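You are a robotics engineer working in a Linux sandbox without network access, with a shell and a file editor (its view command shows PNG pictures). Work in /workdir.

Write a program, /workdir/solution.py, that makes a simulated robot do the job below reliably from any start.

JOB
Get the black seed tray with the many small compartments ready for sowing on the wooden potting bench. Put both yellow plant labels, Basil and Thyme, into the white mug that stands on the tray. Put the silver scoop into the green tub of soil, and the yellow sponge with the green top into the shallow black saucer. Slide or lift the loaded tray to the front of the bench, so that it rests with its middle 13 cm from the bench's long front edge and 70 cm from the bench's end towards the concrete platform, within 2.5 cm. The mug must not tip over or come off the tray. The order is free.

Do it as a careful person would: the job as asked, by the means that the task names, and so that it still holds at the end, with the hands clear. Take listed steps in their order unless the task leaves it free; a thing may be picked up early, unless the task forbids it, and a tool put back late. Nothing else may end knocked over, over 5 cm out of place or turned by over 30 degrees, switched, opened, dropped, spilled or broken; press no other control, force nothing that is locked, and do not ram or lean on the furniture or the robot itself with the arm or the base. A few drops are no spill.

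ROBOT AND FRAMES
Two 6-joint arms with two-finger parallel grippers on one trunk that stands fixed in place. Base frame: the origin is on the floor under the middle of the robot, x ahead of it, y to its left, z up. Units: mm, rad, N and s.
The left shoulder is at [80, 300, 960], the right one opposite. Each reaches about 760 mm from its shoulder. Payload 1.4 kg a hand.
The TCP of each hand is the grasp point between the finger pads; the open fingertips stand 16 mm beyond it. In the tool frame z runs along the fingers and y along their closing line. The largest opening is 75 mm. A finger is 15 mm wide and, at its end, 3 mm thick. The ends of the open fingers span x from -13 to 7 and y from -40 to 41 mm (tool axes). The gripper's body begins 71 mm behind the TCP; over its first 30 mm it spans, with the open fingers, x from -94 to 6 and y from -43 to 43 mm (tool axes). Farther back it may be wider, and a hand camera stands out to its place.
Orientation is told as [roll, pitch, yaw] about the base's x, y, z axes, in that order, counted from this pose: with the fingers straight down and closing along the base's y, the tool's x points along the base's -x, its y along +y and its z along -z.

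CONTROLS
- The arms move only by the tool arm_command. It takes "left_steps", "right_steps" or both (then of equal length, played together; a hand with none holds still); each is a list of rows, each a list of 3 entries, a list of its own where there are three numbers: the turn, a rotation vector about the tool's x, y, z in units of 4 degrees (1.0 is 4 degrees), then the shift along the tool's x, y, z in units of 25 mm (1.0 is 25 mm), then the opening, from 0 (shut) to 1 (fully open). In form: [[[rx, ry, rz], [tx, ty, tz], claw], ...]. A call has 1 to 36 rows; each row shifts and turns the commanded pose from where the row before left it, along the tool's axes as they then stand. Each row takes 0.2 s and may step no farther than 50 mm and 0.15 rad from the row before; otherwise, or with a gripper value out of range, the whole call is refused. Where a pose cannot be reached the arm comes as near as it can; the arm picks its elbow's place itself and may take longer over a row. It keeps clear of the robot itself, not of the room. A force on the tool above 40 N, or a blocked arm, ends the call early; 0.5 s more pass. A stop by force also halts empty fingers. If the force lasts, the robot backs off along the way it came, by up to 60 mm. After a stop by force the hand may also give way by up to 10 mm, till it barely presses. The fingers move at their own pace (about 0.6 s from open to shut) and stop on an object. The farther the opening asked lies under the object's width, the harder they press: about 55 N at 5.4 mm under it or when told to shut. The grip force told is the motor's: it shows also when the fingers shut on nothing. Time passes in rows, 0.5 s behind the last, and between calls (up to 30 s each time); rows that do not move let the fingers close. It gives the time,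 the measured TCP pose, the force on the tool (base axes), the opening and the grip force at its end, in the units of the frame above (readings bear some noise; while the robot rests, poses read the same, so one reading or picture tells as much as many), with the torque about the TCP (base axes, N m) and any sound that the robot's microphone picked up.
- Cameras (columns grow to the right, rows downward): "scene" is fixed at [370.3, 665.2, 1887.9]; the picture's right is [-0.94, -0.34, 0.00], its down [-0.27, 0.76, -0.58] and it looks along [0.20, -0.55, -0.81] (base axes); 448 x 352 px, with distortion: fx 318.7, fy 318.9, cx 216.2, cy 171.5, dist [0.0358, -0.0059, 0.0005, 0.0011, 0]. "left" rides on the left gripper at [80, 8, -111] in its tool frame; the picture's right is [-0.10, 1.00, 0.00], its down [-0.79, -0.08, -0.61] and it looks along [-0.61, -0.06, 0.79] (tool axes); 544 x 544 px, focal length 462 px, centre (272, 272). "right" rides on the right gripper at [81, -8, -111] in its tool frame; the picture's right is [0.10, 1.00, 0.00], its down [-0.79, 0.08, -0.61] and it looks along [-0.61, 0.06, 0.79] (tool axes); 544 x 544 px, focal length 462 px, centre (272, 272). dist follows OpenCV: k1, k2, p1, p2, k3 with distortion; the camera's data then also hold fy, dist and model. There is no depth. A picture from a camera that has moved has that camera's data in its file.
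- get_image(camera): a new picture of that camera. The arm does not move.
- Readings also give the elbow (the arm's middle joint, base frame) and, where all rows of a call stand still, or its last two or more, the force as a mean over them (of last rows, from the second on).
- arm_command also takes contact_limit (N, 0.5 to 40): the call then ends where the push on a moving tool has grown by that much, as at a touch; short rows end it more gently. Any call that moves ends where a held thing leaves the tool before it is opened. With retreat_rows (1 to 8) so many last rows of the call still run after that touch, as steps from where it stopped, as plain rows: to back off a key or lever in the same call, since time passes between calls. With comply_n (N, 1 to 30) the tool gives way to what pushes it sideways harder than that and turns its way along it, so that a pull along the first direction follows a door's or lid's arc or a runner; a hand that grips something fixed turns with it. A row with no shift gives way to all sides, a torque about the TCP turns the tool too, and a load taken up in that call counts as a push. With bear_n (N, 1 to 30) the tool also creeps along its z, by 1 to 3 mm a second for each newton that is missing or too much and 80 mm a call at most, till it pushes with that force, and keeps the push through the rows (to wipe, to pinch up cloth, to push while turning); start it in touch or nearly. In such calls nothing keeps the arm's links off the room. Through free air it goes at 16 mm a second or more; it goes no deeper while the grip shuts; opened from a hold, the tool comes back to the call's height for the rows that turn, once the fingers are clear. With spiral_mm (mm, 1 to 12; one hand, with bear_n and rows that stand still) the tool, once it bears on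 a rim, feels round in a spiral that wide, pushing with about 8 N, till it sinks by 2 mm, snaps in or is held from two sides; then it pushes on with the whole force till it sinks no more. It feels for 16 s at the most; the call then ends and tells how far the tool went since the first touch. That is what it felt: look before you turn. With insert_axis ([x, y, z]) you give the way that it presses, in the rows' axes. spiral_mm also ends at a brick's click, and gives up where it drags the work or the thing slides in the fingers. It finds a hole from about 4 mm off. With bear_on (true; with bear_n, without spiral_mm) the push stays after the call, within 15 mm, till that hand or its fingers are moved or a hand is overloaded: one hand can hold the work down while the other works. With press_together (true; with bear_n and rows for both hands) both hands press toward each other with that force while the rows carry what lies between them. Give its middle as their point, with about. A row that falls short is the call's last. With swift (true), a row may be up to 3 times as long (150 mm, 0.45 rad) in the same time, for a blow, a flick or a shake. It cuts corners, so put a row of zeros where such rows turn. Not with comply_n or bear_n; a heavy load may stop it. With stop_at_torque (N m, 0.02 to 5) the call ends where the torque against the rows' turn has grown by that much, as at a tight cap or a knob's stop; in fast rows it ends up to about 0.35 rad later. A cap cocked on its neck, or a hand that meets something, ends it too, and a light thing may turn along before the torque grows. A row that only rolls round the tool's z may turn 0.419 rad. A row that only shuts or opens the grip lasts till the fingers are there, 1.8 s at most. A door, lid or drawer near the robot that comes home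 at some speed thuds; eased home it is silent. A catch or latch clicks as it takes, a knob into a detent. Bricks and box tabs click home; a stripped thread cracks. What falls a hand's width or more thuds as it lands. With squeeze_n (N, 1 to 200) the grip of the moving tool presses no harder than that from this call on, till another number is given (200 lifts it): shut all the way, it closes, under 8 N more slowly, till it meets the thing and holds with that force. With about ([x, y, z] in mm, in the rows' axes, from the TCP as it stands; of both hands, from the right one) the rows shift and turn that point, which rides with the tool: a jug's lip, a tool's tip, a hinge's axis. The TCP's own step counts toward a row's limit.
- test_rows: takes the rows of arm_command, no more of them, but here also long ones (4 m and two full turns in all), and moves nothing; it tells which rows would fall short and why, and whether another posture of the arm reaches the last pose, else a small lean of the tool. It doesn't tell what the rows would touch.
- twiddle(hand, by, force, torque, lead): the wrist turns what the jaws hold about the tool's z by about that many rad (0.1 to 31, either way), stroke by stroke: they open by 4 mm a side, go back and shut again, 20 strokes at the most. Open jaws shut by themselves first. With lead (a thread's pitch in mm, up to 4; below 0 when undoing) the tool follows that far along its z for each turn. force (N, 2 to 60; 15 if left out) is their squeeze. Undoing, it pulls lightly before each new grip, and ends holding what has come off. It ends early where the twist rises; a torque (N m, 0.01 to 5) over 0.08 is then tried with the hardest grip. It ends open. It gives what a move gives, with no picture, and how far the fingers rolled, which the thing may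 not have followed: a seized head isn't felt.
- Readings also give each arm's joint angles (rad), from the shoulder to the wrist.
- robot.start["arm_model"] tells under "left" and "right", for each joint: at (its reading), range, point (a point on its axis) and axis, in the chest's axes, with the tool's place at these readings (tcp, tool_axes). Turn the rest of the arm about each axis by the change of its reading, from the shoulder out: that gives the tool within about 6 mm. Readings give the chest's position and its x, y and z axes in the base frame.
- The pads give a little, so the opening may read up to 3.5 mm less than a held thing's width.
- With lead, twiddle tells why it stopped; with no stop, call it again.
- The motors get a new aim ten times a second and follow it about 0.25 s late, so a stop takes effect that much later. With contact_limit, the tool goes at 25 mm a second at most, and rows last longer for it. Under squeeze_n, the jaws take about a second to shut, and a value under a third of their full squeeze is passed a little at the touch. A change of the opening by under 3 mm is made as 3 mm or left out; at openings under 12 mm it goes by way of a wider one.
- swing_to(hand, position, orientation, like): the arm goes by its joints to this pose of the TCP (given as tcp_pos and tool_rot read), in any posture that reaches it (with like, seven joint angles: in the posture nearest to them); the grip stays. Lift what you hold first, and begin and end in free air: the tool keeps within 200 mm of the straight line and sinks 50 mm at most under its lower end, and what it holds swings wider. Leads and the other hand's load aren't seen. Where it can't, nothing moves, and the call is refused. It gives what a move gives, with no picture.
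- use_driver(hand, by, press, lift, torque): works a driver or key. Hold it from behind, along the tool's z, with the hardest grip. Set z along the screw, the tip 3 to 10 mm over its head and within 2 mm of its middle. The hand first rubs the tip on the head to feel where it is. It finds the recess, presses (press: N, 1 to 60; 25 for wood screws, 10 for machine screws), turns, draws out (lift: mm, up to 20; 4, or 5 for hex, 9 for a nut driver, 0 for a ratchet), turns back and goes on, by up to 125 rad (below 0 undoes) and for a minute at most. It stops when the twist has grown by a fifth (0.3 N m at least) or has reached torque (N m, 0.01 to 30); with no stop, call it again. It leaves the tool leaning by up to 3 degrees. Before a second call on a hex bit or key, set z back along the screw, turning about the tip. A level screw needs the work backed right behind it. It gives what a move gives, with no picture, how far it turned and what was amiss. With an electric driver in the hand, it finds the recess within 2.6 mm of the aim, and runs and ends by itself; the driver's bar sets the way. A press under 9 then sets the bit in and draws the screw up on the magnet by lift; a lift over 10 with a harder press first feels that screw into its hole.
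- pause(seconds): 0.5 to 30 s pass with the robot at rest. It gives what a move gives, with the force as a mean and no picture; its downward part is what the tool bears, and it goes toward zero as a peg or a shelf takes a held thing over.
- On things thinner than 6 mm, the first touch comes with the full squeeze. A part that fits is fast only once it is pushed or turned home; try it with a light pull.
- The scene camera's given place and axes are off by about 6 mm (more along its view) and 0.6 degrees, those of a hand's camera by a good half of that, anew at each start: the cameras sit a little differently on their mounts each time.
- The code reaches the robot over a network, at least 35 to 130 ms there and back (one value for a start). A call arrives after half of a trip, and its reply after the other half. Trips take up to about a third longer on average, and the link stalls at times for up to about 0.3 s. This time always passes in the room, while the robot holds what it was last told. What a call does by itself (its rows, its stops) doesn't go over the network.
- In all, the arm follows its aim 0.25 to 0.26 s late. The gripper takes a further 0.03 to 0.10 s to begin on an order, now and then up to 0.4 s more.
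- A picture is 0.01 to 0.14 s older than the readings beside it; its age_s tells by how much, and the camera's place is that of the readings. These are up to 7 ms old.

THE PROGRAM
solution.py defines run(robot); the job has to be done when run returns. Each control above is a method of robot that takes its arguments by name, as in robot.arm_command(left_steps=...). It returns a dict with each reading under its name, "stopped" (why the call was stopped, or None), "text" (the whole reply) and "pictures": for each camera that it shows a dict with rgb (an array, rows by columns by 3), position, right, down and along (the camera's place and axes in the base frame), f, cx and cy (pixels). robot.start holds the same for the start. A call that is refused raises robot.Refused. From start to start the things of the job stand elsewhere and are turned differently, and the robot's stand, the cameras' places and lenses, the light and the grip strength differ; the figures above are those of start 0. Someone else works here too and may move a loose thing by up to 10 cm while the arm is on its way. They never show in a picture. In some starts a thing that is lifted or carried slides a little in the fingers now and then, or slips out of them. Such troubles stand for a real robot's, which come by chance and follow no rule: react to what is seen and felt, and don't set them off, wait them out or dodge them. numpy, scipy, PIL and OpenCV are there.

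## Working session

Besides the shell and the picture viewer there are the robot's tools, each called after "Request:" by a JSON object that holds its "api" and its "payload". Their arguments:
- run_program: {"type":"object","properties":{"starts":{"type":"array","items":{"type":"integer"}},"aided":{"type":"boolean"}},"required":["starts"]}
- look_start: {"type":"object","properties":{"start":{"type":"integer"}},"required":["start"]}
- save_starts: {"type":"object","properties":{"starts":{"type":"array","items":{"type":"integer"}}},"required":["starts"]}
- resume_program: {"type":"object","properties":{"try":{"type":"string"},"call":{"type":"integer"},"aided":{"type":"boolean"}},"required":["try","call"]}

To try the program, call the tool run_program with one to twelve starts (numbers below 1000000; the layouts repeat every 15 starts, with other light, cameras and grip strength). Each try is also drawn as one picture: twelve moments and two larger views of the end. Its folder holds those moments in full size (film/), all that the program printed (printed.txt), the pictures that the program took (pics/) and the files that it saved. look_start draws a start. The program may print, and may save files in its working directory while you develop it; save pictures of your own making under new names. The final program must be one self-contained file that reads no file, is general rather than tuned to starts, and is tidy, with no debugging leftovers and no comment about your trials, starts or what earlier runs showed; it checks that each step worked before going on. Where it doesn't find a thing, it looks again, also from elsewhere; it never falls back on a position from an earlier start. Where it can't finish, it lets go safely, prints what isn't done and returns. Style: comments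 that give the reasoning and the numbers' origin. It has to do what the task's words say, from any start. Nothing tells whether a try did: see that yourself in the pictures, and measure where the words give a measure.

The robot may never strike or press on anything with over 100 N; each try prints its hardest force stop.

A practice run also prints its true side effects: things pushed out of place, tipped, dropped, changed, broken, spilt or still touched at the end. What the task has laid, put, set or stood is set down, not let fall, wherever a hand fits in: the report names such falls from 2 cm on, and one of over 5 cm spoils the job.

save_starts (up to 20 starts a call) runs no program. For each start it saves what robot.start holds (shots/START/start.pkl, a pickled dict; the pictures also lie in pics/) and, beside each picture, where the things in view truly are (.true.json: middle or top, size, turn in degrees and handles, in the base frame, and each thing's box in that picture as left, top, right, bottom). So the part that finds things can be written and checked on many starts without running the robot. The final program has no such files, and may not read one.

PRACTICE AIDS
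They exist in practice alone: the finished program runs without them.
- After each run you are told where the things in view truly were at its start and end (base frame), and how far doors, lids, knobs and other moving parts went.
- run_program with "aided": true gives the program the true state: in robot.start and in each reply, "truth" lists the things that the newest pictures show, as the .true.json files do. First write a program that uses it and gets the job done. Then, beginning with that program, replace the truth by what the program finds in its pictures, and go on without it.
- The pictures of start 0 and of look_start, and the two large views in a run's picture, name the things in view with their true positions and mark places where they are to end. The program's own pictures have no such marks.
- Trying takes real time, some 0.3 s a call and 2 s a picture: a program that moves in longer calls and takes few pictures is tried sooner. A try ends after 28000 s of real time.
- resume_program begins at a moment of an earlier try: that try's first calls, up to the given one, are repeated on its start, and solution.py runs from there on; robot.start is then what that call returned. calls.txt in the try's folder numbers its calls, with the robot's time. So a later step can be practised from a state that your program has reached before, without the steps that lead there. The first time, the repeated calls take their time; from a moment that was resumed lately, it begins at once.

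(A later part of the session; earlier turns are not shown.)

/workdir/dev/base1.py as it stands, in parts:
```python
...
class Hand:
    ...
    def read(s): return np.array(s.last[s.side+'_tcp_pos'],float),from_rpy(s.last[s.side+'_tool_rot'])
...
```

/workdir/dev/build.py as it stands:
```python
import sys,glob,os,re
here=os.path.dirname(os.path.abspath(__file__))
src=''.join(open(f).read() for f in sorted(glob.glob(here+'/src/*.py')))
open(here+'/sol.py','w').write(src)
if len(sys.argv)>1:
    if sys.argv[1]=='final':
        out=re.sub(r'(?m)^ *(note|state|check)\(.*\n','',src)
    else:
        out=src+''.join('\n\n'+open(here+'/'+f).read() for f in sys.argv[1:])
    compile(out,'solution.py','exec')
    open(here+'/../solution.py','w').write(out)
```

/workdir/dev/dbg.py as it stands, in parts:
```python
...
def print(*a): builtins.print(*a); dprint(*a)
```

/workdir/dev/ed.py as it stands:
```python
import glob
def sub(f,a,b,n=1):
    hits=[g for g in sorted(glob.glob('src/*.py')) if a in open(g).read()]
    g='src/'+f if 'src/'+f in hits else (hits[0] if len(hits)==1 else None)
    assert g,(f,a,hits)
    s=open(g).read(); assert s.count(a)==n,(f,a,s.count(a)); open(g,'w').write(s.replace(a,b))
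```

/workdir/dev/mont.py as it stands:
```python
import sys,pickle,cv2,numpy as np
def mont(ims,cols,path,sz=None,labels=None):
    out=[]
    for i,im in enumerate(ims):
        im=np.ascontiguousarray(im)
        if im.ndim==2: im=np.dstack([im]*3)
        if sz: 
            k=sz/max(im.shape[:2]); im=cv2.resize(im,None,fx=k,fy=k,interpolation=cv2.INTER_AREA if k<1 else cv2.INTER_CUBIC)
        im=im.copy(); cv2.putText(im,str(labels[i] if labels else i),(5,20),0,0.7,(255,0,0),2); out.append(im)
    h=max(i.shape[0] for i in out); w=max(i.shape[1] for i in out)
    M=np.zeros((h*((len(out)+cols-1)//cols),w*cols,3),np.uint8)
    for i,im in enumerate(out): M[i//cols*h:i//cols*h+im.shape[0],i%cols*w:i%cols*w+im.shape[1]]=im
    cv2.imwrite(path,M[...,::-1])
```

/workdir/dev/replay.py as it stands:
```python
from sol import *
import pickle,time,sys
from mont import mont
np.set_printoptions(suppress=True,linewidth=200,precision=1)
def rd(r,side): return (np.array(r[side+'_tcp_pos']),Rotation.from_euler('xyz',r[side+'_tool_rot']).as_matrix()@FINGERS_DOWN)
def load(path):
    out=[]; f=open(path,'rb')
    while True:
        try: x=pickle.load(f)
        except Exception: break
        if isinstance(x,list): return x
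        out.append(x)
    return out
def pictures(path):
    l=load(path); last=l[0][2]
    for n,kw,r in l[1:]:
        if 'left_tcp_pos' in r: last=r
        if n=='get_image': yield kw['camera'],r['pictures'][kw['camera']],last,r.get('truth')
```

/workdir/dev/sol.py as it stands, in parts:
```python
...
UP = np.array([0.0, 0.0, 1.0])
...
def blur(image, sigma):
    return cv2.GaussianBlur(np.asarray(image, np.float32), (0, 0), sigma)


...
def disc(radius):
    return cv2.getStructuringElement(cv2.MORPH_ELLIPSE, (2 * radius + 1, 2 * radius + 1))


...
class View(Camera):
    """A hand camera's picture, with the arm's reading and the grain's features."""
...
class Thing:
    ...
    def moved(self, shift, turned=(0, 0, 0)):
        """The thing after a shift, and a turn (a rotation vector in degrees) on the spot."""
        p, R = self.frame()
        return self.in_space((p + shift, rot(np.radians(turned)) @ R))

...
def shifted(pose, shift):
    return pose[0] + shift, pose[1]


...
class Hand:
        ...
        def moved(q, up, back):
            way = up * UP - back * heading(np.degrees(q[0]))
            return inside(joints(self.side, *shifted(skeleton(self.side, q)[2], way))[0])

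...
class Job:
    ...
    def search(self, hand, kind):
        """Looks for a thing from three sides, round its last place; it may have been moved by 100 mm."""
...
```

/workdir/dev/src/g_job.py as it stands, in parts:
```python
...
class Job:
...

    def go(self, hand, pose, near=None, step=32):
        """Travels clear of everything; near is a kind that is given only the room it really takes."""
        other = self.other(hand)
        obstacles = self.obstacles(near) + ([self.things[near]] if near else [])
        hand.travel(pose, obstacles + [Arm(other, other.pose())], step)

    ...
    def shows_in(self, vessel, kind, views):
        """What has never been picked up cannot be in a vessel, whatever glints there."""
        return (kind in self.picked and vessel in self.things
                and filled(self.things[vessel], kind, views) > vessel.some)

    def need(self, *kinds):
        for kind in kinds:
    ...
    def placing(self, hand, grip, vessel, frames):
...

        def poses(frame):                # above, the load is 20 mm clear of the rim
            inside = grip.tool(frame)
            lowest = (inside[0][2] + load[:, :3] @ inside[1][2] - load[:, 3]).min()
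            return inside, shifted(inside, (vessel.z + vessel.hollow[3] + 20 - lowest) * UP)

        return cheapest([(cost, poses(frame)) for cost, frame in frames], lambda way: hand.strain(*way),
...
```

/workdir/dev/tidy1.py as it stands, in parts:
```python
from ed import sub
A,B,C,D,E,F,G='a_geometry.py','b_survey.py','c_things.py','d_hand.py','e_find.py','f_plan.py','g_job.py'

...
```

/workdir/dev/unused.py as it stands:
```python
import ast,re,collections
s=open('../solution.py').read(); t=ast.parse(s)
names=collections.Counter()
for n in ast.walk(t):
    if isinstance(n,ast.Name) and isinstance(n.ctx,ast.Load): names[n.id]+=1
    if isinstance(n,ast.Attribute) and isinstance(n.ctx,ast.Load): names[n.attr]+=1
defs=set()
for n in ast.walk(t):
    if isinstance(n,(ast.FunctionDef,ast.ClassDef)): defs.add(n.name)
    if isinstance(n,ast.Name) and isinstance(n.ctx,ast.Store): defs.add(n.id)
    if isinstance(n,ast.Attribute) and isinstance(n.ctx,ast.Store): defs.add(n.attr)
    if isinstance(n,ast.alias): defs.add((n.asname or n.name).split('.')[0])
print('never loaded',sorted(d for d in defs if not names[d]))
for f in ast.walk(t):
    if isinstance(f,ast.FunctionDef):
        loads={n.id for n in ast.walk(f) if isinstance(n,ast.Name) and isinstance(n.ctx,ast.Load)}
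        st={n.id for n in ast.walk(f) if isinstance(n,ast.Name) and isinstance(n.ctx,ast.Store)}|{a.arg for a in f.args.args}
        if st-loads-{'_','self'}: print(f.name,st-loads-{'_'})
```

View /workdir/dev/a.png

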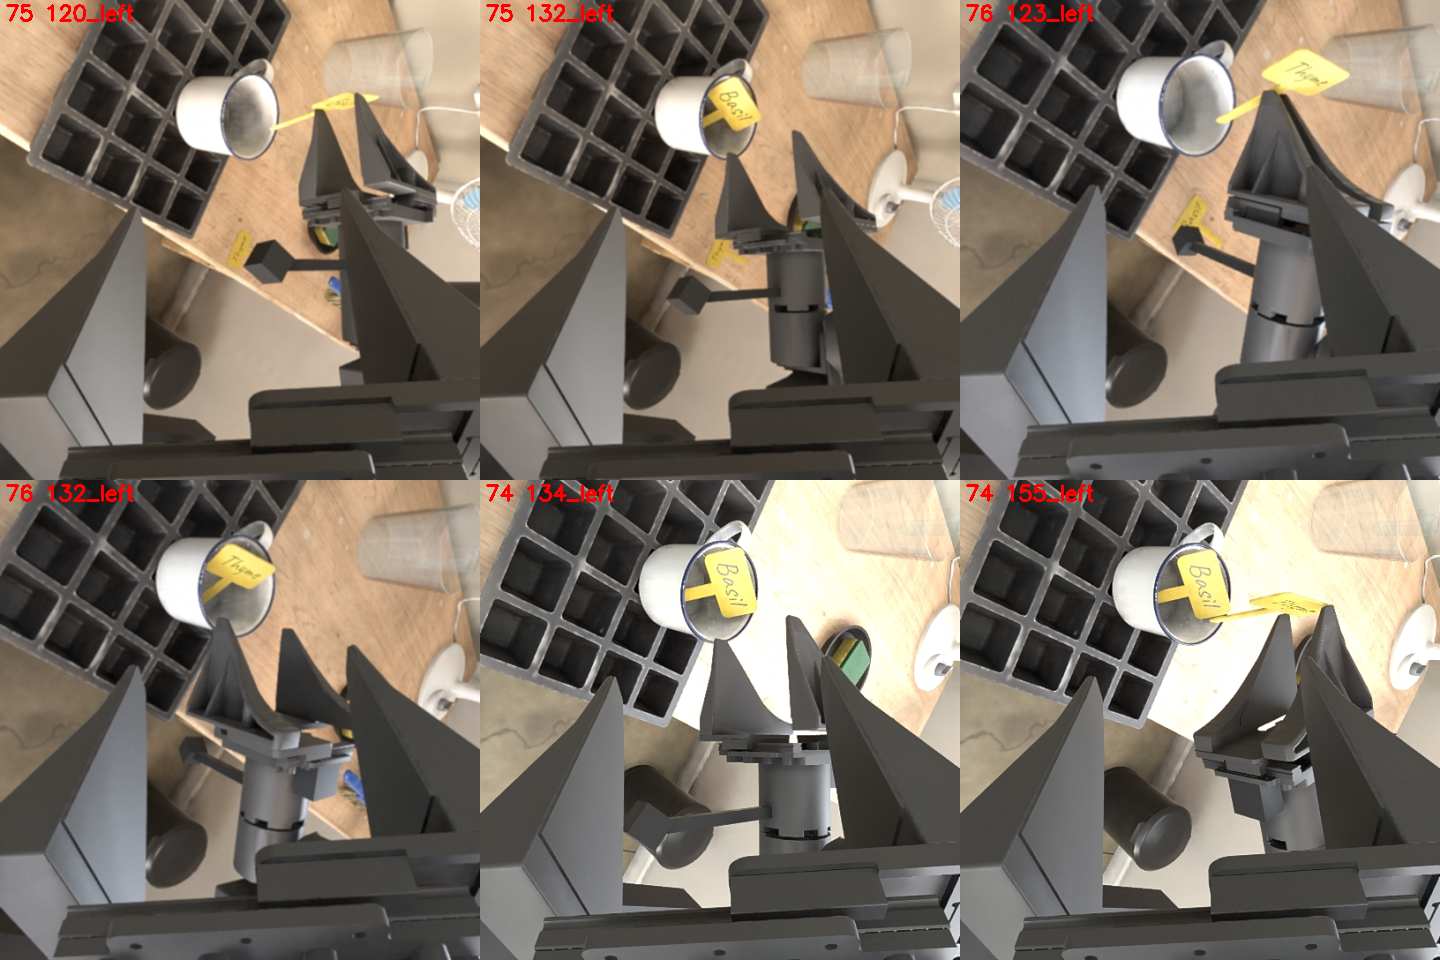

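Request:
{"api": "run_program", "payload": {"starts": [74,75,76], "aided": true}}

```text
start 74: the program ran to its end; ended at 262 s after 135 calls; force stops 0; side effects: none; picture: runs/025_start74/film.png
truly, at the start (base frame, mm): plant label middle [510.0, -220.0, 882.0], turned -1.0 degrees; enamel mug middle [582.0, -12.0, 970.0], turned 0.0 degrees; plant label middle [531.0, -256.0, 881.0], turned 151.0 degrees; soil scoop middle [499.0, 340.0, 901.0], turned 90.0 degrees; green soil tub middle [663.0, 351.0, 926.0], turned 167.0 degrees; sponge middle [665.0, -195.0, 896.0]; black pot saucer middle [669.0, -416.0, 892.0], turned 176.0 degrees; seed tray middle [587.0, 33.0, 905.0], turned 6.0 degrees; potting bench top top [760.0, -180.0, 880.0], turned -90.0 degrees; left potting bench drawer middle [680.0, 143.0, 741.0], slid to 0.0 (shut 0.0, open 385.0); hand brush middle [540.0, -600.0, 919.0], turned -88.0 degrees; right potting bench drawer middle [680.0, -502.0, 741.0], slid to -0.0 (shut 0.0, open 385.0)
truly, at the end (base frame, mm): plant label middle [564.0, -10.0, 977.0], turned -84.0 degrees; enamel mug middle [582.0, -12.0, 970.0], turned 0.0 degrees; plant label middle [564.0, -17.0, 979.0], turned -66.0 degrees; soil scoop middle [499.0, 340.0, 901.0], turned 90.0 degrees; green soil tub middle [663.0, 351.0, 926.0], turned 167.0 degrees; sponge middle [672.0, -417.0, 900.0]; black pot saucer middle [669.0, -416.0, 892.0], turned 176.0 degrees; seed tray middle [587.0, 33.0, 905.0], turned 6.0 degrees; potting bench top top [760.0, -180.0, 880.0], turned -90.0 degrees; small spray bottle trigger middle [935.0, -70.0, 1060.0], turned to -0.0 degrees (shut 0.0, open 20.0); measuring jug middle [870.0, -280.0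, 952.0], turned -60.0 degrees; small spray bottle middle [940.0, -100.0, 992.0], turned -80.0 degrees; lid middle [930.0, 70.0, 986.0], turned -90.0 degrees
truly, parts that move: left potting bench drawer slides from 0 (shut) to 385 (open) mm: 0 at the start, 0 to 0 on the way, 0 at the end; right potting bench drawer slides from 0 (shut) to 385 (open) mm: -0 at the start, -0 to -0 on the way, -0 at the end; small spray bottle trigger turns from 0 (shut) to 20 (open) degrees: -0 at the start, -0 to -0 on the way, -0 at the end; desk fan speed dial turns from 0 (shut) to 120 (open) degrees: 0 at the start, 0 to 0 on the way, 0 at the end; desk fan vanes turns from 0 (shut) to 180 (open) degrees: 0 at the start, 0 to 0 on the way, 0 at the end

start 75: the program ran to its end; ended at 257 s after 134 calls; force stops 0; side effects: none; picture: runs/025_start75/film.png
truly, at the start (base frame, mm): plant label middle [510.0, -170.0, 883.0], turned 0.0 degrees; enamel mug middle [601.0, 26.0, 970.0], turned 0.0 degrees; plant label middle [495.0, -239.0, 881.0], turned 7.0 degrees; soil scoop middle [495.0, 390.0, 901.0], turned 90.0 degrees; green soil tub middle [683.0, 428.0, 926.0], turned -93.0 degrees; sponge middle [623.0, -177.0, 896.0]; black pot saucer middle [658.0, -400.0, 892.0], turned -89.0 degrees; seed tray middle [606.0, 71.0, 905.0], turned 6.0 degrees; potting bench top top [760.0, -130.0, 880.0], turned -90.0 degrees; hand brush middle [540.0, -550.0, 919.0], turned -88.0 degrees; left potting bench drawer middle [680.0, 193.0, 741.0], slid to 0.0 (shut 0.0, open 385.0); right potting bench drawer middle [680.0, -452.0, 741.0], slid to -0.0 (shut 0.0, open 385.0)
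truly, at the end (base frame, mm): plant label middle [582.0, 27.0, 976.0], turned -135.0 degrees; enamel mug middle [601.0, 26.0, 970.0], turned 0.0 degrees; plant label middle [576.0, 21.0, 984.0], turned -116.0 degrees; soil scoop middle [495.0, 390.0, 901.0], turned 90.0 degrees; green soil tub middle [683.0, 428.0, 926.0], turned -93.0 degrees; sponge middle [658.0, -400.0, 900.0]; black pot saucer middle [657.0, -400.0, 892.0], turned -89.0 degrees; seed tray middle [606.0, 71.0, 905.0], turned 6.0 degrees; potting bench top top [760.0, -130.0, 880.0], turned -90.0 degrees; small spray bottle trigger middle [935.0, -20.0, 1060.0], turned to -0.0 degrees (shut 0.0, open 20.0); lid middle [930.0, 120.0, 986.0], turned -90.0 degrees; measuring jug middle [870.0, -230.0, 952.0], turned -60.0 degrees; small spray bottle middle [940.0, -50.0, 992.0], turned -80.0 degrees; bird seed tub middle [930.0, 120.0, 934.0], turned -90.0 degrees
truly, parts that move: left potting bench drawer slides from 0 (shut) to 385 (open) mm: 0 at the start, 0 to 0 on the way, 0 at the end; right potting bench drawer slides from 0 (shut) to 385 (open) mm: -0 at the start, -0 to -0 on the way, -0 at the end; desk fan speed dial turns from 0 (shut) to 120 (open) degrees: 0 at the start, 0 to 0 on the way, 0 at the end; small spray bottle trigger turns from 0 (shut) to 20 (open) degrees: -0 at the start, -0 to -0 on the way, -0 at the end; desk fan vanes turns from 0 (shut) to 180 (open) degrees: 0 at the start, 0 to 0 on the way, 0 at the end

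start 76: the program ran to its end; ended at 251 s after 123 calls; force stops 0; side effects: none; picture: runs/025_start76/film.png
truly, at the start (base frame, mm): plant label middle [560.0, -170.0, 881.0], turned 0.0 degrees; enamel mug middle [627.0, 48.0, 970.0], turned 0.0 degrees; plant label middle [546.0, -234.0, 882.0], turned -19.0 degrees; soil scoop middle [529.0, 387.0, 901.0], turned 89.0 degrees; green soil tub middle [700.0, 410.0, 926.0], turned 0.0 degrees; sponge middle [666.0, -98.0, 896.0]; black pot saucer middle [713.0, -425.0, 892.0], turned -82.0 degrees; seed tray middle [632.0, 93.0, 905.0], turned 6.0 degrees; potting bench top top [810.0, -130.0, 880.0], turned -90.0 degrees; hand brush middle [590.0, -550.0, 919.0], turned -88.0 degrees; left potting bench drawer middle [730.0, 193.0, 741.0], slid to 0.0 (shut 0.0, open 385.0); right potting bench drawer middle [730.0, -452.0, 741.0], slid to -0.0 (shut 0.0, open 385.0)
truly, at the end (base frame, mm): plant label middle [545.0, -174.0, 881.0], turned -5.0 degrees; enamel mug middle [627.0, 46.0, 970.0], turned 0.0 degrees; plant label middle [609.0, 44.0, 976.0], turned -42.0 degrees; soil scoop middle [529.0, 387.0, 901.0], turned 89.0 degrees; green soil tub middle [700.0, 410.0, 926.0], turned 0.0 degrees; sponge middle [715.0, -425.0, 900.0]; black pot saucer middle [717.0, -426.0, 892.0], turned -82.0 degrees; seed tray middle [632.0, 93.0, 905.0], turned 6.0 degrees; potting bench top top [810.0, -130.0, 880.0], turned -90.0 degrees; measuring jug middle [920.0, -230.0, 952.0], turned -60.0 degrees; small spray bottle middle [990.0, -50.0, 992.0], turned -80.0 degrees
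truly, parts that move: left potting bench drawer slides from 0 (shut) to 385 (open) mm: 0 at the start, 0 to 0 on the way, 0 at the end; right potting bench drawer slides from 0 (shut) to 385 (open) mm: -0 at the start, -0 to -0 on the way, -0 at the end; small spray bottle trigger turns from 0 (shut) to 20 (open) degrees: -0 at the start, -0 to -0 on the way, -0 at the end; desk fan speed dial turns from 0 (shut) to 120 (open) degrees: 0 at the start, 0 to 0 on the way, 0 at the end; desk fan vanes turns from 0 (shut) to 180 (open) degrees: 0 at the start, 0 to 0 on the way, 0 at the end
FAILED the right arm was stopped: stopped in row 6 (right hand): the held thing left the tool; the commanded pose is now the measured one
```

```bash
cd /workdir/dev; grep -v "^filled\|^corner" ../runs/025_start76/debug.txt | cut -c1-200 | tail -22; cat > u5.py <<'EOF'
from replay import load
import glob,re,numpy as np,collections
tot=collections.Counter(); lost=collections.Counter(); starts=collections.defaultdict(lambda:[0,0])
for f in sorted(glob.glob('../runs/0[12]*/log.pkl')):
    run=f.split('/')[2]
    if int(run[:3])<14 or run[:3] in('017','019'): continue
    L=load(f); held=None
    for k,(n,kw,r) in enumerate(L):
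        if n!='arm_command': continue
        side='left' if 'left_steps' in kw else 'right'
        if kw.get('squeeze_n'):
            w=r[side+'_opening']; sq=kw['squeeze_n']
            kind={8:'sponge',55:'scoop',12:'tray',10:'drag'}.get(sq,'label%d'%min((11,35,62),key=lambda a:abs(a-w)))
            if w>4: tot[kind]+=1; held=(kind,r['time_s'],np.array(r[side+'_tcp_pos']),r[side+'_grip_force']); starts[run][0]+=1
        if r['stopped'] and 'left the tool' in r['stopped'] and held:
            lost[held[0]]+=1; starts[run][1]+=1
            print(run,held[0],'grip N',held[3],'after %.1fs'%(r['time_s']-held[1]),'moved',np.round(np.array(r[side+'_tcp_pos'])-held[2]),re.search(r'row \d+',r['stopped'])[0],'of',len(kw[side+'_steps']))
print(tot,lost); print('runs',len(starts),'with slips',sum(v[1]>0 for v in starts.values()))
EOF
python3 u5.py
```

```text
plan right label [-1.1  0.  16.6] [-25.   0.  -0.]
confirm label [ 0.   1.5 -0.1] 0.93 0.96 True
touch t 185.0 true [ 548.2 -229.5  895.6] read-aim [ 3.   0.6 15.7] [ 0.6 -1.2  0.1] roll -0.2 F [8.1, -0.7, 7.7] open 27.1 0.4 None []
down t 185.0 true [ 548.2 -229.5  895.6] read-aim [ 3.   0.6 15.7] [ 0.6 -1.2  0.1] roll -0.2 F [8.1, -0.7, 7.7] open 27.1 0.4 None []
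confirm label [-0.5 -0.5  0.5] 0.92 0.94 True
shut t 188.7 true [ 544.9 -228.6  896.2] read-aim [-0.3  1.2 15.5] [ 0.9 -0.9 -0.4] roll 0.2 F [1.1, -0.2, 5.0] open 9.9 26.5 None []
hold 10.1 [0.  0.5 0. ] 0.77 0.78
hold 10.1 [ 0.   1.5 -4. ] 0.8 0.94
confirm mug [-0.4  0.   0. ] 0.23 0.23 True
above t 211.5 true [ 613.5   54.3 1081.2] read-aim [-0.7  2.2  0.9] [ 0.1  0.1 -0.1] roll -0.0 F [-6.4, -2.1, -0.2] open 10.1 13.7 None []
  above truth [(array([ -50., -218.,    1.]), 0, [880.0, 882.0]), (array([  6.,  17., 195.]), 65, [1027.0, 1123.0])] believed [  7.7  14.5 195.2]
inside t 217.8 true [ 613.4   53.1 1022.4] read-aim [1.2 2.3 8.2] [ 0.4 -0.6 -0.1] roll 0.2 F [-1.3, 0.5, 2.1] open 10.1 13.3 None []
  released truth [(array([ -50., -216.,    1.]), 0, [880.0, 882.0]), (array([-2., -2., 96.]), 52, [934.0, 1018.0])] believed None
plan right label [35.  18.7 16.6] [-20.   0. -90.]
confirm label [0.4 0.1 0. ] 0.97 0.98 True
touch t 240.8 true [ 543.3 -131.4  895.8] read-aim [ 0.2  5.5 11.9] [ 1.  -0.2  0.2] roll 0.2 F [7.0, 3.4, 6.8] open 47.6 0.0 None []
down t 240.8 true [ 543.3 -131.4  895.8] read-aim [ 0.2  5.5 11.9] [ 1.  -0.2  0.2] roll 0.2 F [7.0, 3.4, 6.8] open 47.6 0.0 None []
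confirm label [ 0.   0.1 -0.1] 0.93 0.93 True
shut t 244.2 true [ 542.9 -130.2  896.1] read-aim [ 0.4  4.2 11.9] [ 0.6 -0.8  0.2] roll -0.1 F [-5.4, -0.9, 2.5] open 35.2 12.0 None []
hold 35.2 [ 0.5 -1.  -0.5] 0.91 0.92
FAILED the right arm was stopped: stopped in row 6 (right hand): the held thing left the tool; the commanded pose is now the measured one
end [([545.0, -174.0, 881.0], -5.0, 0, [880.0, 882.0]), ([609.0, 44.0, 976.0], -42.0, 52, [934.0, 1018.0])]
015_start35 label35 grip N 14.1 after 10.3s moved [ 60. 192. 234.] row 25 of 33
015_start41 label62 grip N 14.2 after 22.1s moved [ 69. 180. 129.] row 6 of 6
016_start35 label35 grip N 10.5 after 16.8s moved [ 62. 225. 193.] row 7 of 8
016_start36 label11 grip N 10.1 after 2.7s moved [-2. -1. 40.] row 9 of 9
016_start41 label35 grip N 9.2 after 17.5s moved [ 65. 217. 179.] row 8 of 8
018_start50 label35 grip N 13.8 after 9.8s moved [ 60. 177. 207.] row 23 of 34
022_start64 label62 grip N 13.6 after 4.2s moved [ 1. -2. 46.] row 12 of 12
022_start64 scoop grip N 51.0 after 5.2s moved [20.  1. 71.] row 4 of 28
025_start76 label35 grip N 12.0 after 7.1s moved [ 8. 20. 92.] row 6 of 32
Counter({'label35': 58, 'sponge': 40, 'tray': 40, 'scoop': 36, 'label62': 14, 'label11': 11}) Counter({'label35': 5, 'label62': 2, 'label11': 1, 'scoop': 1})
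runs 40 with slips 8
```

```bash
cd /workdir/dev; cat > u6.py <<'EOF'
# how far a held label moves in the hand's picture between the look after lifting and the look over the mug
from replay import *
import glob
def edge(pic,side,op,rdg):
    v=View(pic,side,rdg,op); r,g,b=blur(v.rgb,0.8).transpose(2,0,1)
    y=((g-b)/(g+5)>0.38)&((g-b)/np.maximum(r-b,10)>0.68)&(r>g-8)
    y=cv2.morphologyEx(y.astype(np.uint8),cv2.MORPH_CLOSE,disc(4))
    n,l,st,c=cv2.connectedComponentsWithStats(y)
    ok=[k for k in range(1,n) if st[k,4]>3000 and abs(c[k][0]-272)<90]
    if not ok: return None
    k=max(ok,key=lambda k:st[k,4]); m=(l==k).astype(np.float32)
    m=cv2.morphologyEx(m,cv2.MORPH_OPEN,disc(17))
    if m.sum()<2000: return None
    M=cv2.moments(m); return np.array([M['m10']/M['m00'],M['m01']/M['m00'],np.sqrt(M['m00'])])
for f in sorted(glob.glob('../runs/0[12]*/log.pkl')):
    run=f.split('/')[2]
    if int(run[:3])<14 or run[:3] in('017','019'): continue
    L=load(f); cur=None; out=[]
    for n,kw,r in L:
        if n=='arm_command':
            side='left' if 'left_steps' in kw else 'right'; last=r
            if kw.get('squeeze_n')==15 and r[side+'_opening']>4: cur=[side,r[side+'_opening'],[]]; out.append(cur)
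            elif cur and side==cur[0] and (kw[side+'_steps'][-1][2]>0 or r['stopped']): cur.append(bool(r['stopped'])); cur=None
        elif n=='get_image' and cur and kw['camera']==cur[0]:
            cur[2].append(edge(r['pictures'][cur[0]],cur[0],cur[1],rd(last,cur[0])))
    print(run[2:].replace('start',''),*['| %d%s %s'%(c[1],' LOST' if c[-1] is True else '',(np.round(c[2][1]-c[2][0]).astype(int) if len(c[2])>1 and c[2][0] is not None and c[2][1] is not None else '-')) for c in out])
EOF
python3 u6.py
```

```text
4_30 | 35 [  1 -41 -45] | 35 [ -4 -12 -12]
4_31 | 10 [ -8 -13 -19] | 35 [ -5 -11 -14]
4_32 | 61 [-43  19 -19] | 35 [-11 -12 -20]
4_33 | 35 - | 35 [ -2 -39 -44]
4_34 | 61 [-64  10 -42] | 35 [-10 -34 -51]
5_35 | 61 [-16  31 -54] | 35 LOST - | 10 [-4 23  6]
5_38 | 35 [ 0 -2 -2] | 35 [  2 -10 -10]
5_39 | 35 - | 35 -
5_40 | 35 [ 0 -2 -1] | 35 [  3 -11  -8]
5_41 | 61 LOST [  0  -6 -62] | 35 [-10 -20 -32]
5_42 | 35 [ -4 -35 -41] | 35 [  6 -30 -42]
5_43 | 35 [  2 -12 -13] | 9 [ 0  2 -4]
5_44 | 35 [ 1 -1  4] | 35 [  9 -29 -40]
6_35 | 61 [-22  41 -41] | 35 LOST [3 0 4]
6_36 | 10 LOST - | 10 [ 37  -5 -30] | 35 [-20 -35 -53]
6_37 | 35 - | 61 [  7 -50 -49]
6_40 | 35 [ 0 -1  0] | 35 [1 1 2]
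6_41 | 61 [  7 -25 -78] | 35 LOST [-20 -11 -32]
6_43 | 35 [ -3  -8 -11] | 10 [ 1  2 -3]
8_48 | 35 - | 35 -
8_49 | 61 [-60   7 -50] | 35 [-11 -20 -38]
8_50 | 61 [  5  16 -66] | 35 LOST - | 9 [  4 -39 -16]
8_51 | 10 [ 95 -16  -3] | 35 -
8_52 | 35 [-1 -2 -2] | 61 [  7 -10 -15]
8_56 | 61 [ -3  11 -50] | 35 [ 1 -3 -5]
0_48
1_57 | 35 [-10 -17 -27] | 35 -
1_58 | 35 [ 0 30 30] | 9 [-1  7  2]
1_59 | 35 [ 12 -44 -63] | 35 [ 10 -32 -38]
1_60 | 35 - | 35 -
1_61
1_62 | 35 [ -2 -32 -40] | 35 [ -4 -32 -45] | 35 [-10 -11 -21]
2_59 | 35 [ 11 -44 -65] | 35 [ 11 -33 -40]
2_60 | 35 - | 35 -
2_61 | 10 [-11 -20 -23] | 35 [-27  -3 -32]
2_63 | 35 - | 35 [ -6 -77   9]
2_64 | 61 LOST - | 61 [-55  33 -58] | 35 -
2_66 | 61 [-37  32 -43] | 35 [  4 -27 -29]
5_74 | 35 [ -3 -36 -43] | 35 [  5 -10 -13]
5_75 | 35 - | 35 [  5 -19 -16]
5_76 | 9 [-1 22  1] | 35 LOST -
```

```bash
cd /workdir/dev; python3 - <<'EOF'
s=open('u6.py').read()
a=s.index('def edge'); b=s.index('for f in sorted')
s=s[:a]+'''def edge(pic,side,op,rdg): return np.asarray(pic['rgb'])
def ink(rgb):
    g=np.log(blur(rgb[...,:2].mean(2),0.7)+10); return cv2.morphologyEx(g,cv2.MORPH_BLACKHAT,disc(4))
def shift(A,B):
    r,g,b=blur(A,0.8).transpose(2,0,1)
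    y=((g-b)/(g+5)>0.38)&((g-b)/np.maximum(r-b,10)>0.68)&(r>g-8)
    y=cv2.morphologyEx(y.astype(np.uint8),cv2.MORPH_CLOSE,disc(4)); y=cv2.erode(cv2.morphologyEx(y,cv2.MORPH_OPEN,disc(17)),disc(7))
    if y.sum()<1000: return 'nomask'
    t=ink(A)*y; ys,xs=np.nonzero(t>0.5*t.max()); x0,x1,y0,y1=max(xs.min()-5,0),xs.max()+5,max(ys.min()-5,0),ys.max()+5
    m=cv2.matchTemplate(ink(B),t[y0:y1,x0:x1].astype(np.float32),cv2.TM_CCOEFF_NORMED); _,q,_,p=cv2.minMaxLoc(m)
    return '(%d,%d)%s'%(p[0]-x0,p[1]-y0,'' if q>0.6 else '?%.1f'%q)
'''+s[b:]
s=s.replace("(np.round(c[2][1]-c[2][0]).astype(int) if len(c[2])>1 and c[2][0] is not None and c[2][1] is not None else '-')","(shift(*c[2][:2]) if len(c[2])>1 else '-')")
open('u6.py','w').write(s)
EOF
python3 u6.py | paste - - | column -t -s$'\t'
```

```text
bash: column: command not found
```

```bash
cd /workdir/dev; python3 u6.py | paste - - 
```

```text
4_30 | 35 (0,0)?0.3 | 35 (0,0)	4_31 | 10 (0,0)?0.4 | 35 (0,0)
4_32 | 61 (-237,415) | 35 (0,0)	4_33 | 35 (168,11)?0.2 | 35 (0,0)
4_34 | 61 (0,0)?0.6 | 35 (0,0)	5_35 | 61 (-1,1)?0.3 | 35 LOST - | 10 (-63,-35)?0.3
5_38 | 35 (0,0) | 35 (0,0)	5_39 | 35 nomask | 35 nomask
5_40 | 35 (0,0)?0.5 | 35 (0,0)	5_41 | 61 LOST (0,0)?0.5 | 35 (0,-1)
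5_42 | 35 (0,0)?0.5 | 35 (0,0)	5_43 | 35 (0,-1)?0.5 | 9 (0,0)
5_44 | 35 (0,0)?0.4 | 35 (0,-3)?0.4	6_35 | 61 (0,0)?0.3 | 35 LOST (0,0)
6_36 | 10 LOST - | 10 (-1,0)?0.5 | 35 (0,-3)	6_37 | 35 (0,0)?0.5 | 61 (0,0)
6_40 | 35 (0,0)?0.6 | 35 (0,0)	6_41 | 61 (0,0)?0.4 | 35 LOST (0,-2)
6_43 | 35 (0,0) | 10 (0,0)	8_48 | 35 nomask | 35 nomask
8_49 | 61 (0,0)?0.6 | 35 (0,0)	8_50 | 61 (0,0)?0.5 | 35 LOST - | 9 (0,0)
8_51 | 10 (174,375) | 35 nomask	8_52 | 35 (0,0) | 61 (0,0)
8_56 | 61 (0,0)?0.5 | 35 (0,-1)	0_48
1_57 | 35 (0,0) | 35 (-106,182)?0.3	1_58 | 35 (175,-62)?0.3 | 9 (235,-190)?0.5
1_59 | 35 (0,0)?0.3 | 35 (0,0)	1_60 | 35 (170,137)?0.3 | 35 (0,0)
1_61	1_62 | 35 (0,0) | 35 (0,0)?0.4 | 35 (0,0)
2_59 | 35 (94,27)?0.2 | 35 (0,0)	2_60 | 35 (0,0) | 35 nomask
2_61 | 10 (0,0) | 35 (0,0)	2_63 | 35 (133,105)?0.3 | 35 (236,-131)?0.4
2_64 | 61 LOST - | 61 (2,-6)?0.6 | 35 (0,0)	2_66 | 61 (0,0) | 35 (0,0)
5_74 | 35 (0,0)?0.3 | 35 (0,0)	5_75 | 35 (176,152)?0.3 | 35 (0,0)
5_76 | 9 (-131,-8)?0.5 | 35 LOST -	
```

```bash
cd /workdir/dev; python3 - <<'EOF'
from ed import sub
G='g_job.py'
sub(G,'''    def go(self, hand, pose, near=None, step=32):
        """Travels clear of everything; near is a kind that is given only the room it really takes."""
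        other = self.other(hand)
        obstacles = self.obstacles(near) + ([self.things[near]] if near else [])
''','''    def brim(self, vessel):
        """A vessel as a load has to clear it: a label that leans in the mug stands up to 20 mm out of it."""
        return self.things[vessel].moved(20 * UP * (vessel is Mug and self.in_mug > 0))

    def go(self, hand, pose, near=None, step=32):
        """Travels clear of everything; near is a vessel that is given only the room it really takes."""
        other = self.other(hand)
        obstacles = self.obstacles(near) + ([self.brim(near)] if near else [])
''')
sub(G,'''        def poses(frame):                # above, the load is 20 mm clear of the rim
''','''        top = self.brim(type(vessel)).z + vessel.hollow[3] + 20

        def poses(frame):
''')
sub(G,'''[vessel]

        top =''','''[vessel]
        top =''')
sub(G,'''            return inside, shifted(inside, (vessel.z + vessel.hollow[3] + 20 - lowest) * UP)
''','''            return inside, shifted(inside, (top - lowest) * UP)
''')
EOF
python3 build.py; cat plan2.py; grep -n "    def placing(self" -A 18 src/g_job.py
```

```text
# offline: run the planning of each step with a fake robot
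from plan1 import *
class Stop(Exception): pass
def dry(j,step):
    out=[]
    def note(*a):
        if a[0] in('drag','plan'): out.append(' '.join(str(np.round(x)) if not isinstance(x,str) else x for x in a))
    sol.note=note; sol.state=lambda *a:None
    def go(hand,pose,*a,**k):
        if out and out[-1].startswith('plan'): raise Stop
    j.go=go; j.park=lambda h:None; j.seen_again=lambda h,k,w:j.things[k]; j.search=lambda *a:None
    for h in j.hands:
        h.pose=lambda h=h:own_pose(h,PARKED)
        for m in('grip','move','settle','advance'): setattr(h,m,lambda *a,**k:None)
    t=time.process_time()
    try: step()
    except Stop: pass
    except Failed as e: out.append('FAILED %s'%e)
    return '; '.join(out)+' %.0fs'%(time.process_time()-t)
if __name__=='__main__':
  for n in map(int,sys.argv[2:]):
    j=job_of(n); r=[]
    if 'S' in sys.argv[1]: r.append(dry(j,j.put_sponge)); j.things[Sponge]=Sponge(j.things[Saucer].pose)
    if 'L' in sys.argv[1]:
        r.append(dry(j,j.put_labels)); j.things[Label]=j.under.pop(); j.in_mug=1; r.append(dry(j,j.put_labels))
    if 'C' in sys.argv[1]: r.append(dry(j,j.put_scoop))
    print(n,'\n     '.join(r),flush=True)
253:    def placing(self, hand, grip, vessel, frames):
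254-        """The cost of the best of the given places in a vessel, and the tool's poses in and above it."""
255-        balls, load = hand_balls(grip.opening), grip.load()
256-        obstacles = self.obstacles(grip.kind, type(vessel)) + [vessel]
257-        top = self.brim(type(vessel)).z + vessel.hollow[3] + 20
258-
259-        def poses(frame):
260-            inside = grip.tool(frame)
261-            lowest = (inside[0][2] + load[:, :3] @ inside[1][2] - load[:, 3]).min()
262-            return inside, shifted(inside, (top - lowest) * UP)
263-
264-        return cheapest([(cost, poses(frame)) for cost, frame in frames], lambda way: hand.strain(*way),
265-                        lambda way: tight(room(way[0], balls, obstacles), 2, 8),
266-                        lambda way: tight(room(shifted(way[0], 10 * UP), load, [vessel]), 2, 8))
267-
268-    def take(self, plan):
269-        """Shuts a hand on a thing; plan() gives the hand and the grip for where it now lies.
270-        The hand looks twice: as it hovers, to correct its aim, and before it shuts."""
271-        sure = False     # once a search finds it unmoved, that counts for more than a close look
```

```bash
cd /workdir/dev; export OMP_NUM_THREADS=1 OPENBLAS_NUM_THREADS=1; (timeout 560 python3 plan2.py SL 15 16 17 18 19 20 21 22 > o1.txt 2>&1 & timeout 560 python3 plan2.py SL 23 24 25 26 27 28 29 > o2.txt 2>&1; wait); cat o1.txt o2.txt | grep -v "^[0-9].*sponge" | sed 's/plan //; s/label //; s/  */ /g' | cut -c1-110 | paste - -; grep -c FAILED o1.txt o2.txt
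```

```text
 right [35. 16. 16.] [-10. 0. -90.] 0s	 right [35. 21. 16.] [ -5. 0. -90.] 1s
 right [-1. 0. 17.] [-25. 0. -0.] 2s	 right [35. 19. 17.] [-20. 0. -90.] 0s
 right [35. 17. 17.] [-15. 0. -90.] 1s	 right [35. 17. 17.] [-15. 0. -90.] 1s
 right [35. 16. 16.] [-10. 0. -90.] 0s	 right [35. 21. 16.] [ -5. 0. -90.] 1s
 right [41. 0. 17.] [-15. 0. -0.] 0s	 right [35. 17. 17.] [-15. 0. -90.] 1s
 right [39. 0. 17.] [-20. 0. -0.] 1s	 right [35. 16. 16.] [-10. 0. -90.] 1s
 right [-35. -0. 16.] [ 0. 0. 180.] 0s	 right [35. 21. 16.] [ -5. 0. -90.] 1s
 right [35. 21. 16.] [ -5. 0. -90.] 0s	 right [41. 0. 17.] [-15. 0. -0.] 1s
 right [35. 17. 17.] [-15. 0. -90.] 1s	 right [35. 17. 17.] [-15. 0. -90.] 1s
 right [35. 19. 17.] [-20. 0. -90.] 1s	 right [35. 17. 17.] [-15. 0. -90.] 1s
 right [35. 17. 17.] [-15. 0. -90.] 1s	 right [35. 16. 16.] [-10. 0. -90.] 0s
 right [36. 0. 16.] [-30. 0. -0.] 1s	 right [35. 16. 16.] [-10. 0. -90.] 1s
 right [35. 16. 16.] [-10. 0. -90.] 1s	 right [ 35. -17. 17.] [-15. 0. 90.] 0s
 right [35. 17. 17.] [-15. 0. -90.] 1s	 right [ 3. 0. 16.] [-10. 0. -0.] 2s
 right [35. 16. 16.] [-10. 0. -90.] 1s	 right [ 35. -21. 16.] [-5. 0. 90.] 1s
o1.txt:0
o2.txt:0
```

```bash
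cd /workdir/dev; cp -r src src_v5; python3 build.py final; python3 unused.py; md5sum ../solution.py; awk '{ if (length($0) > 110) print FILENAME": "FNR": "length($0) }' ../solution.py
```

```text
never loaded ['_']
260af1ae56fd757bf3f41d620c03dc48  ../solution.py
```

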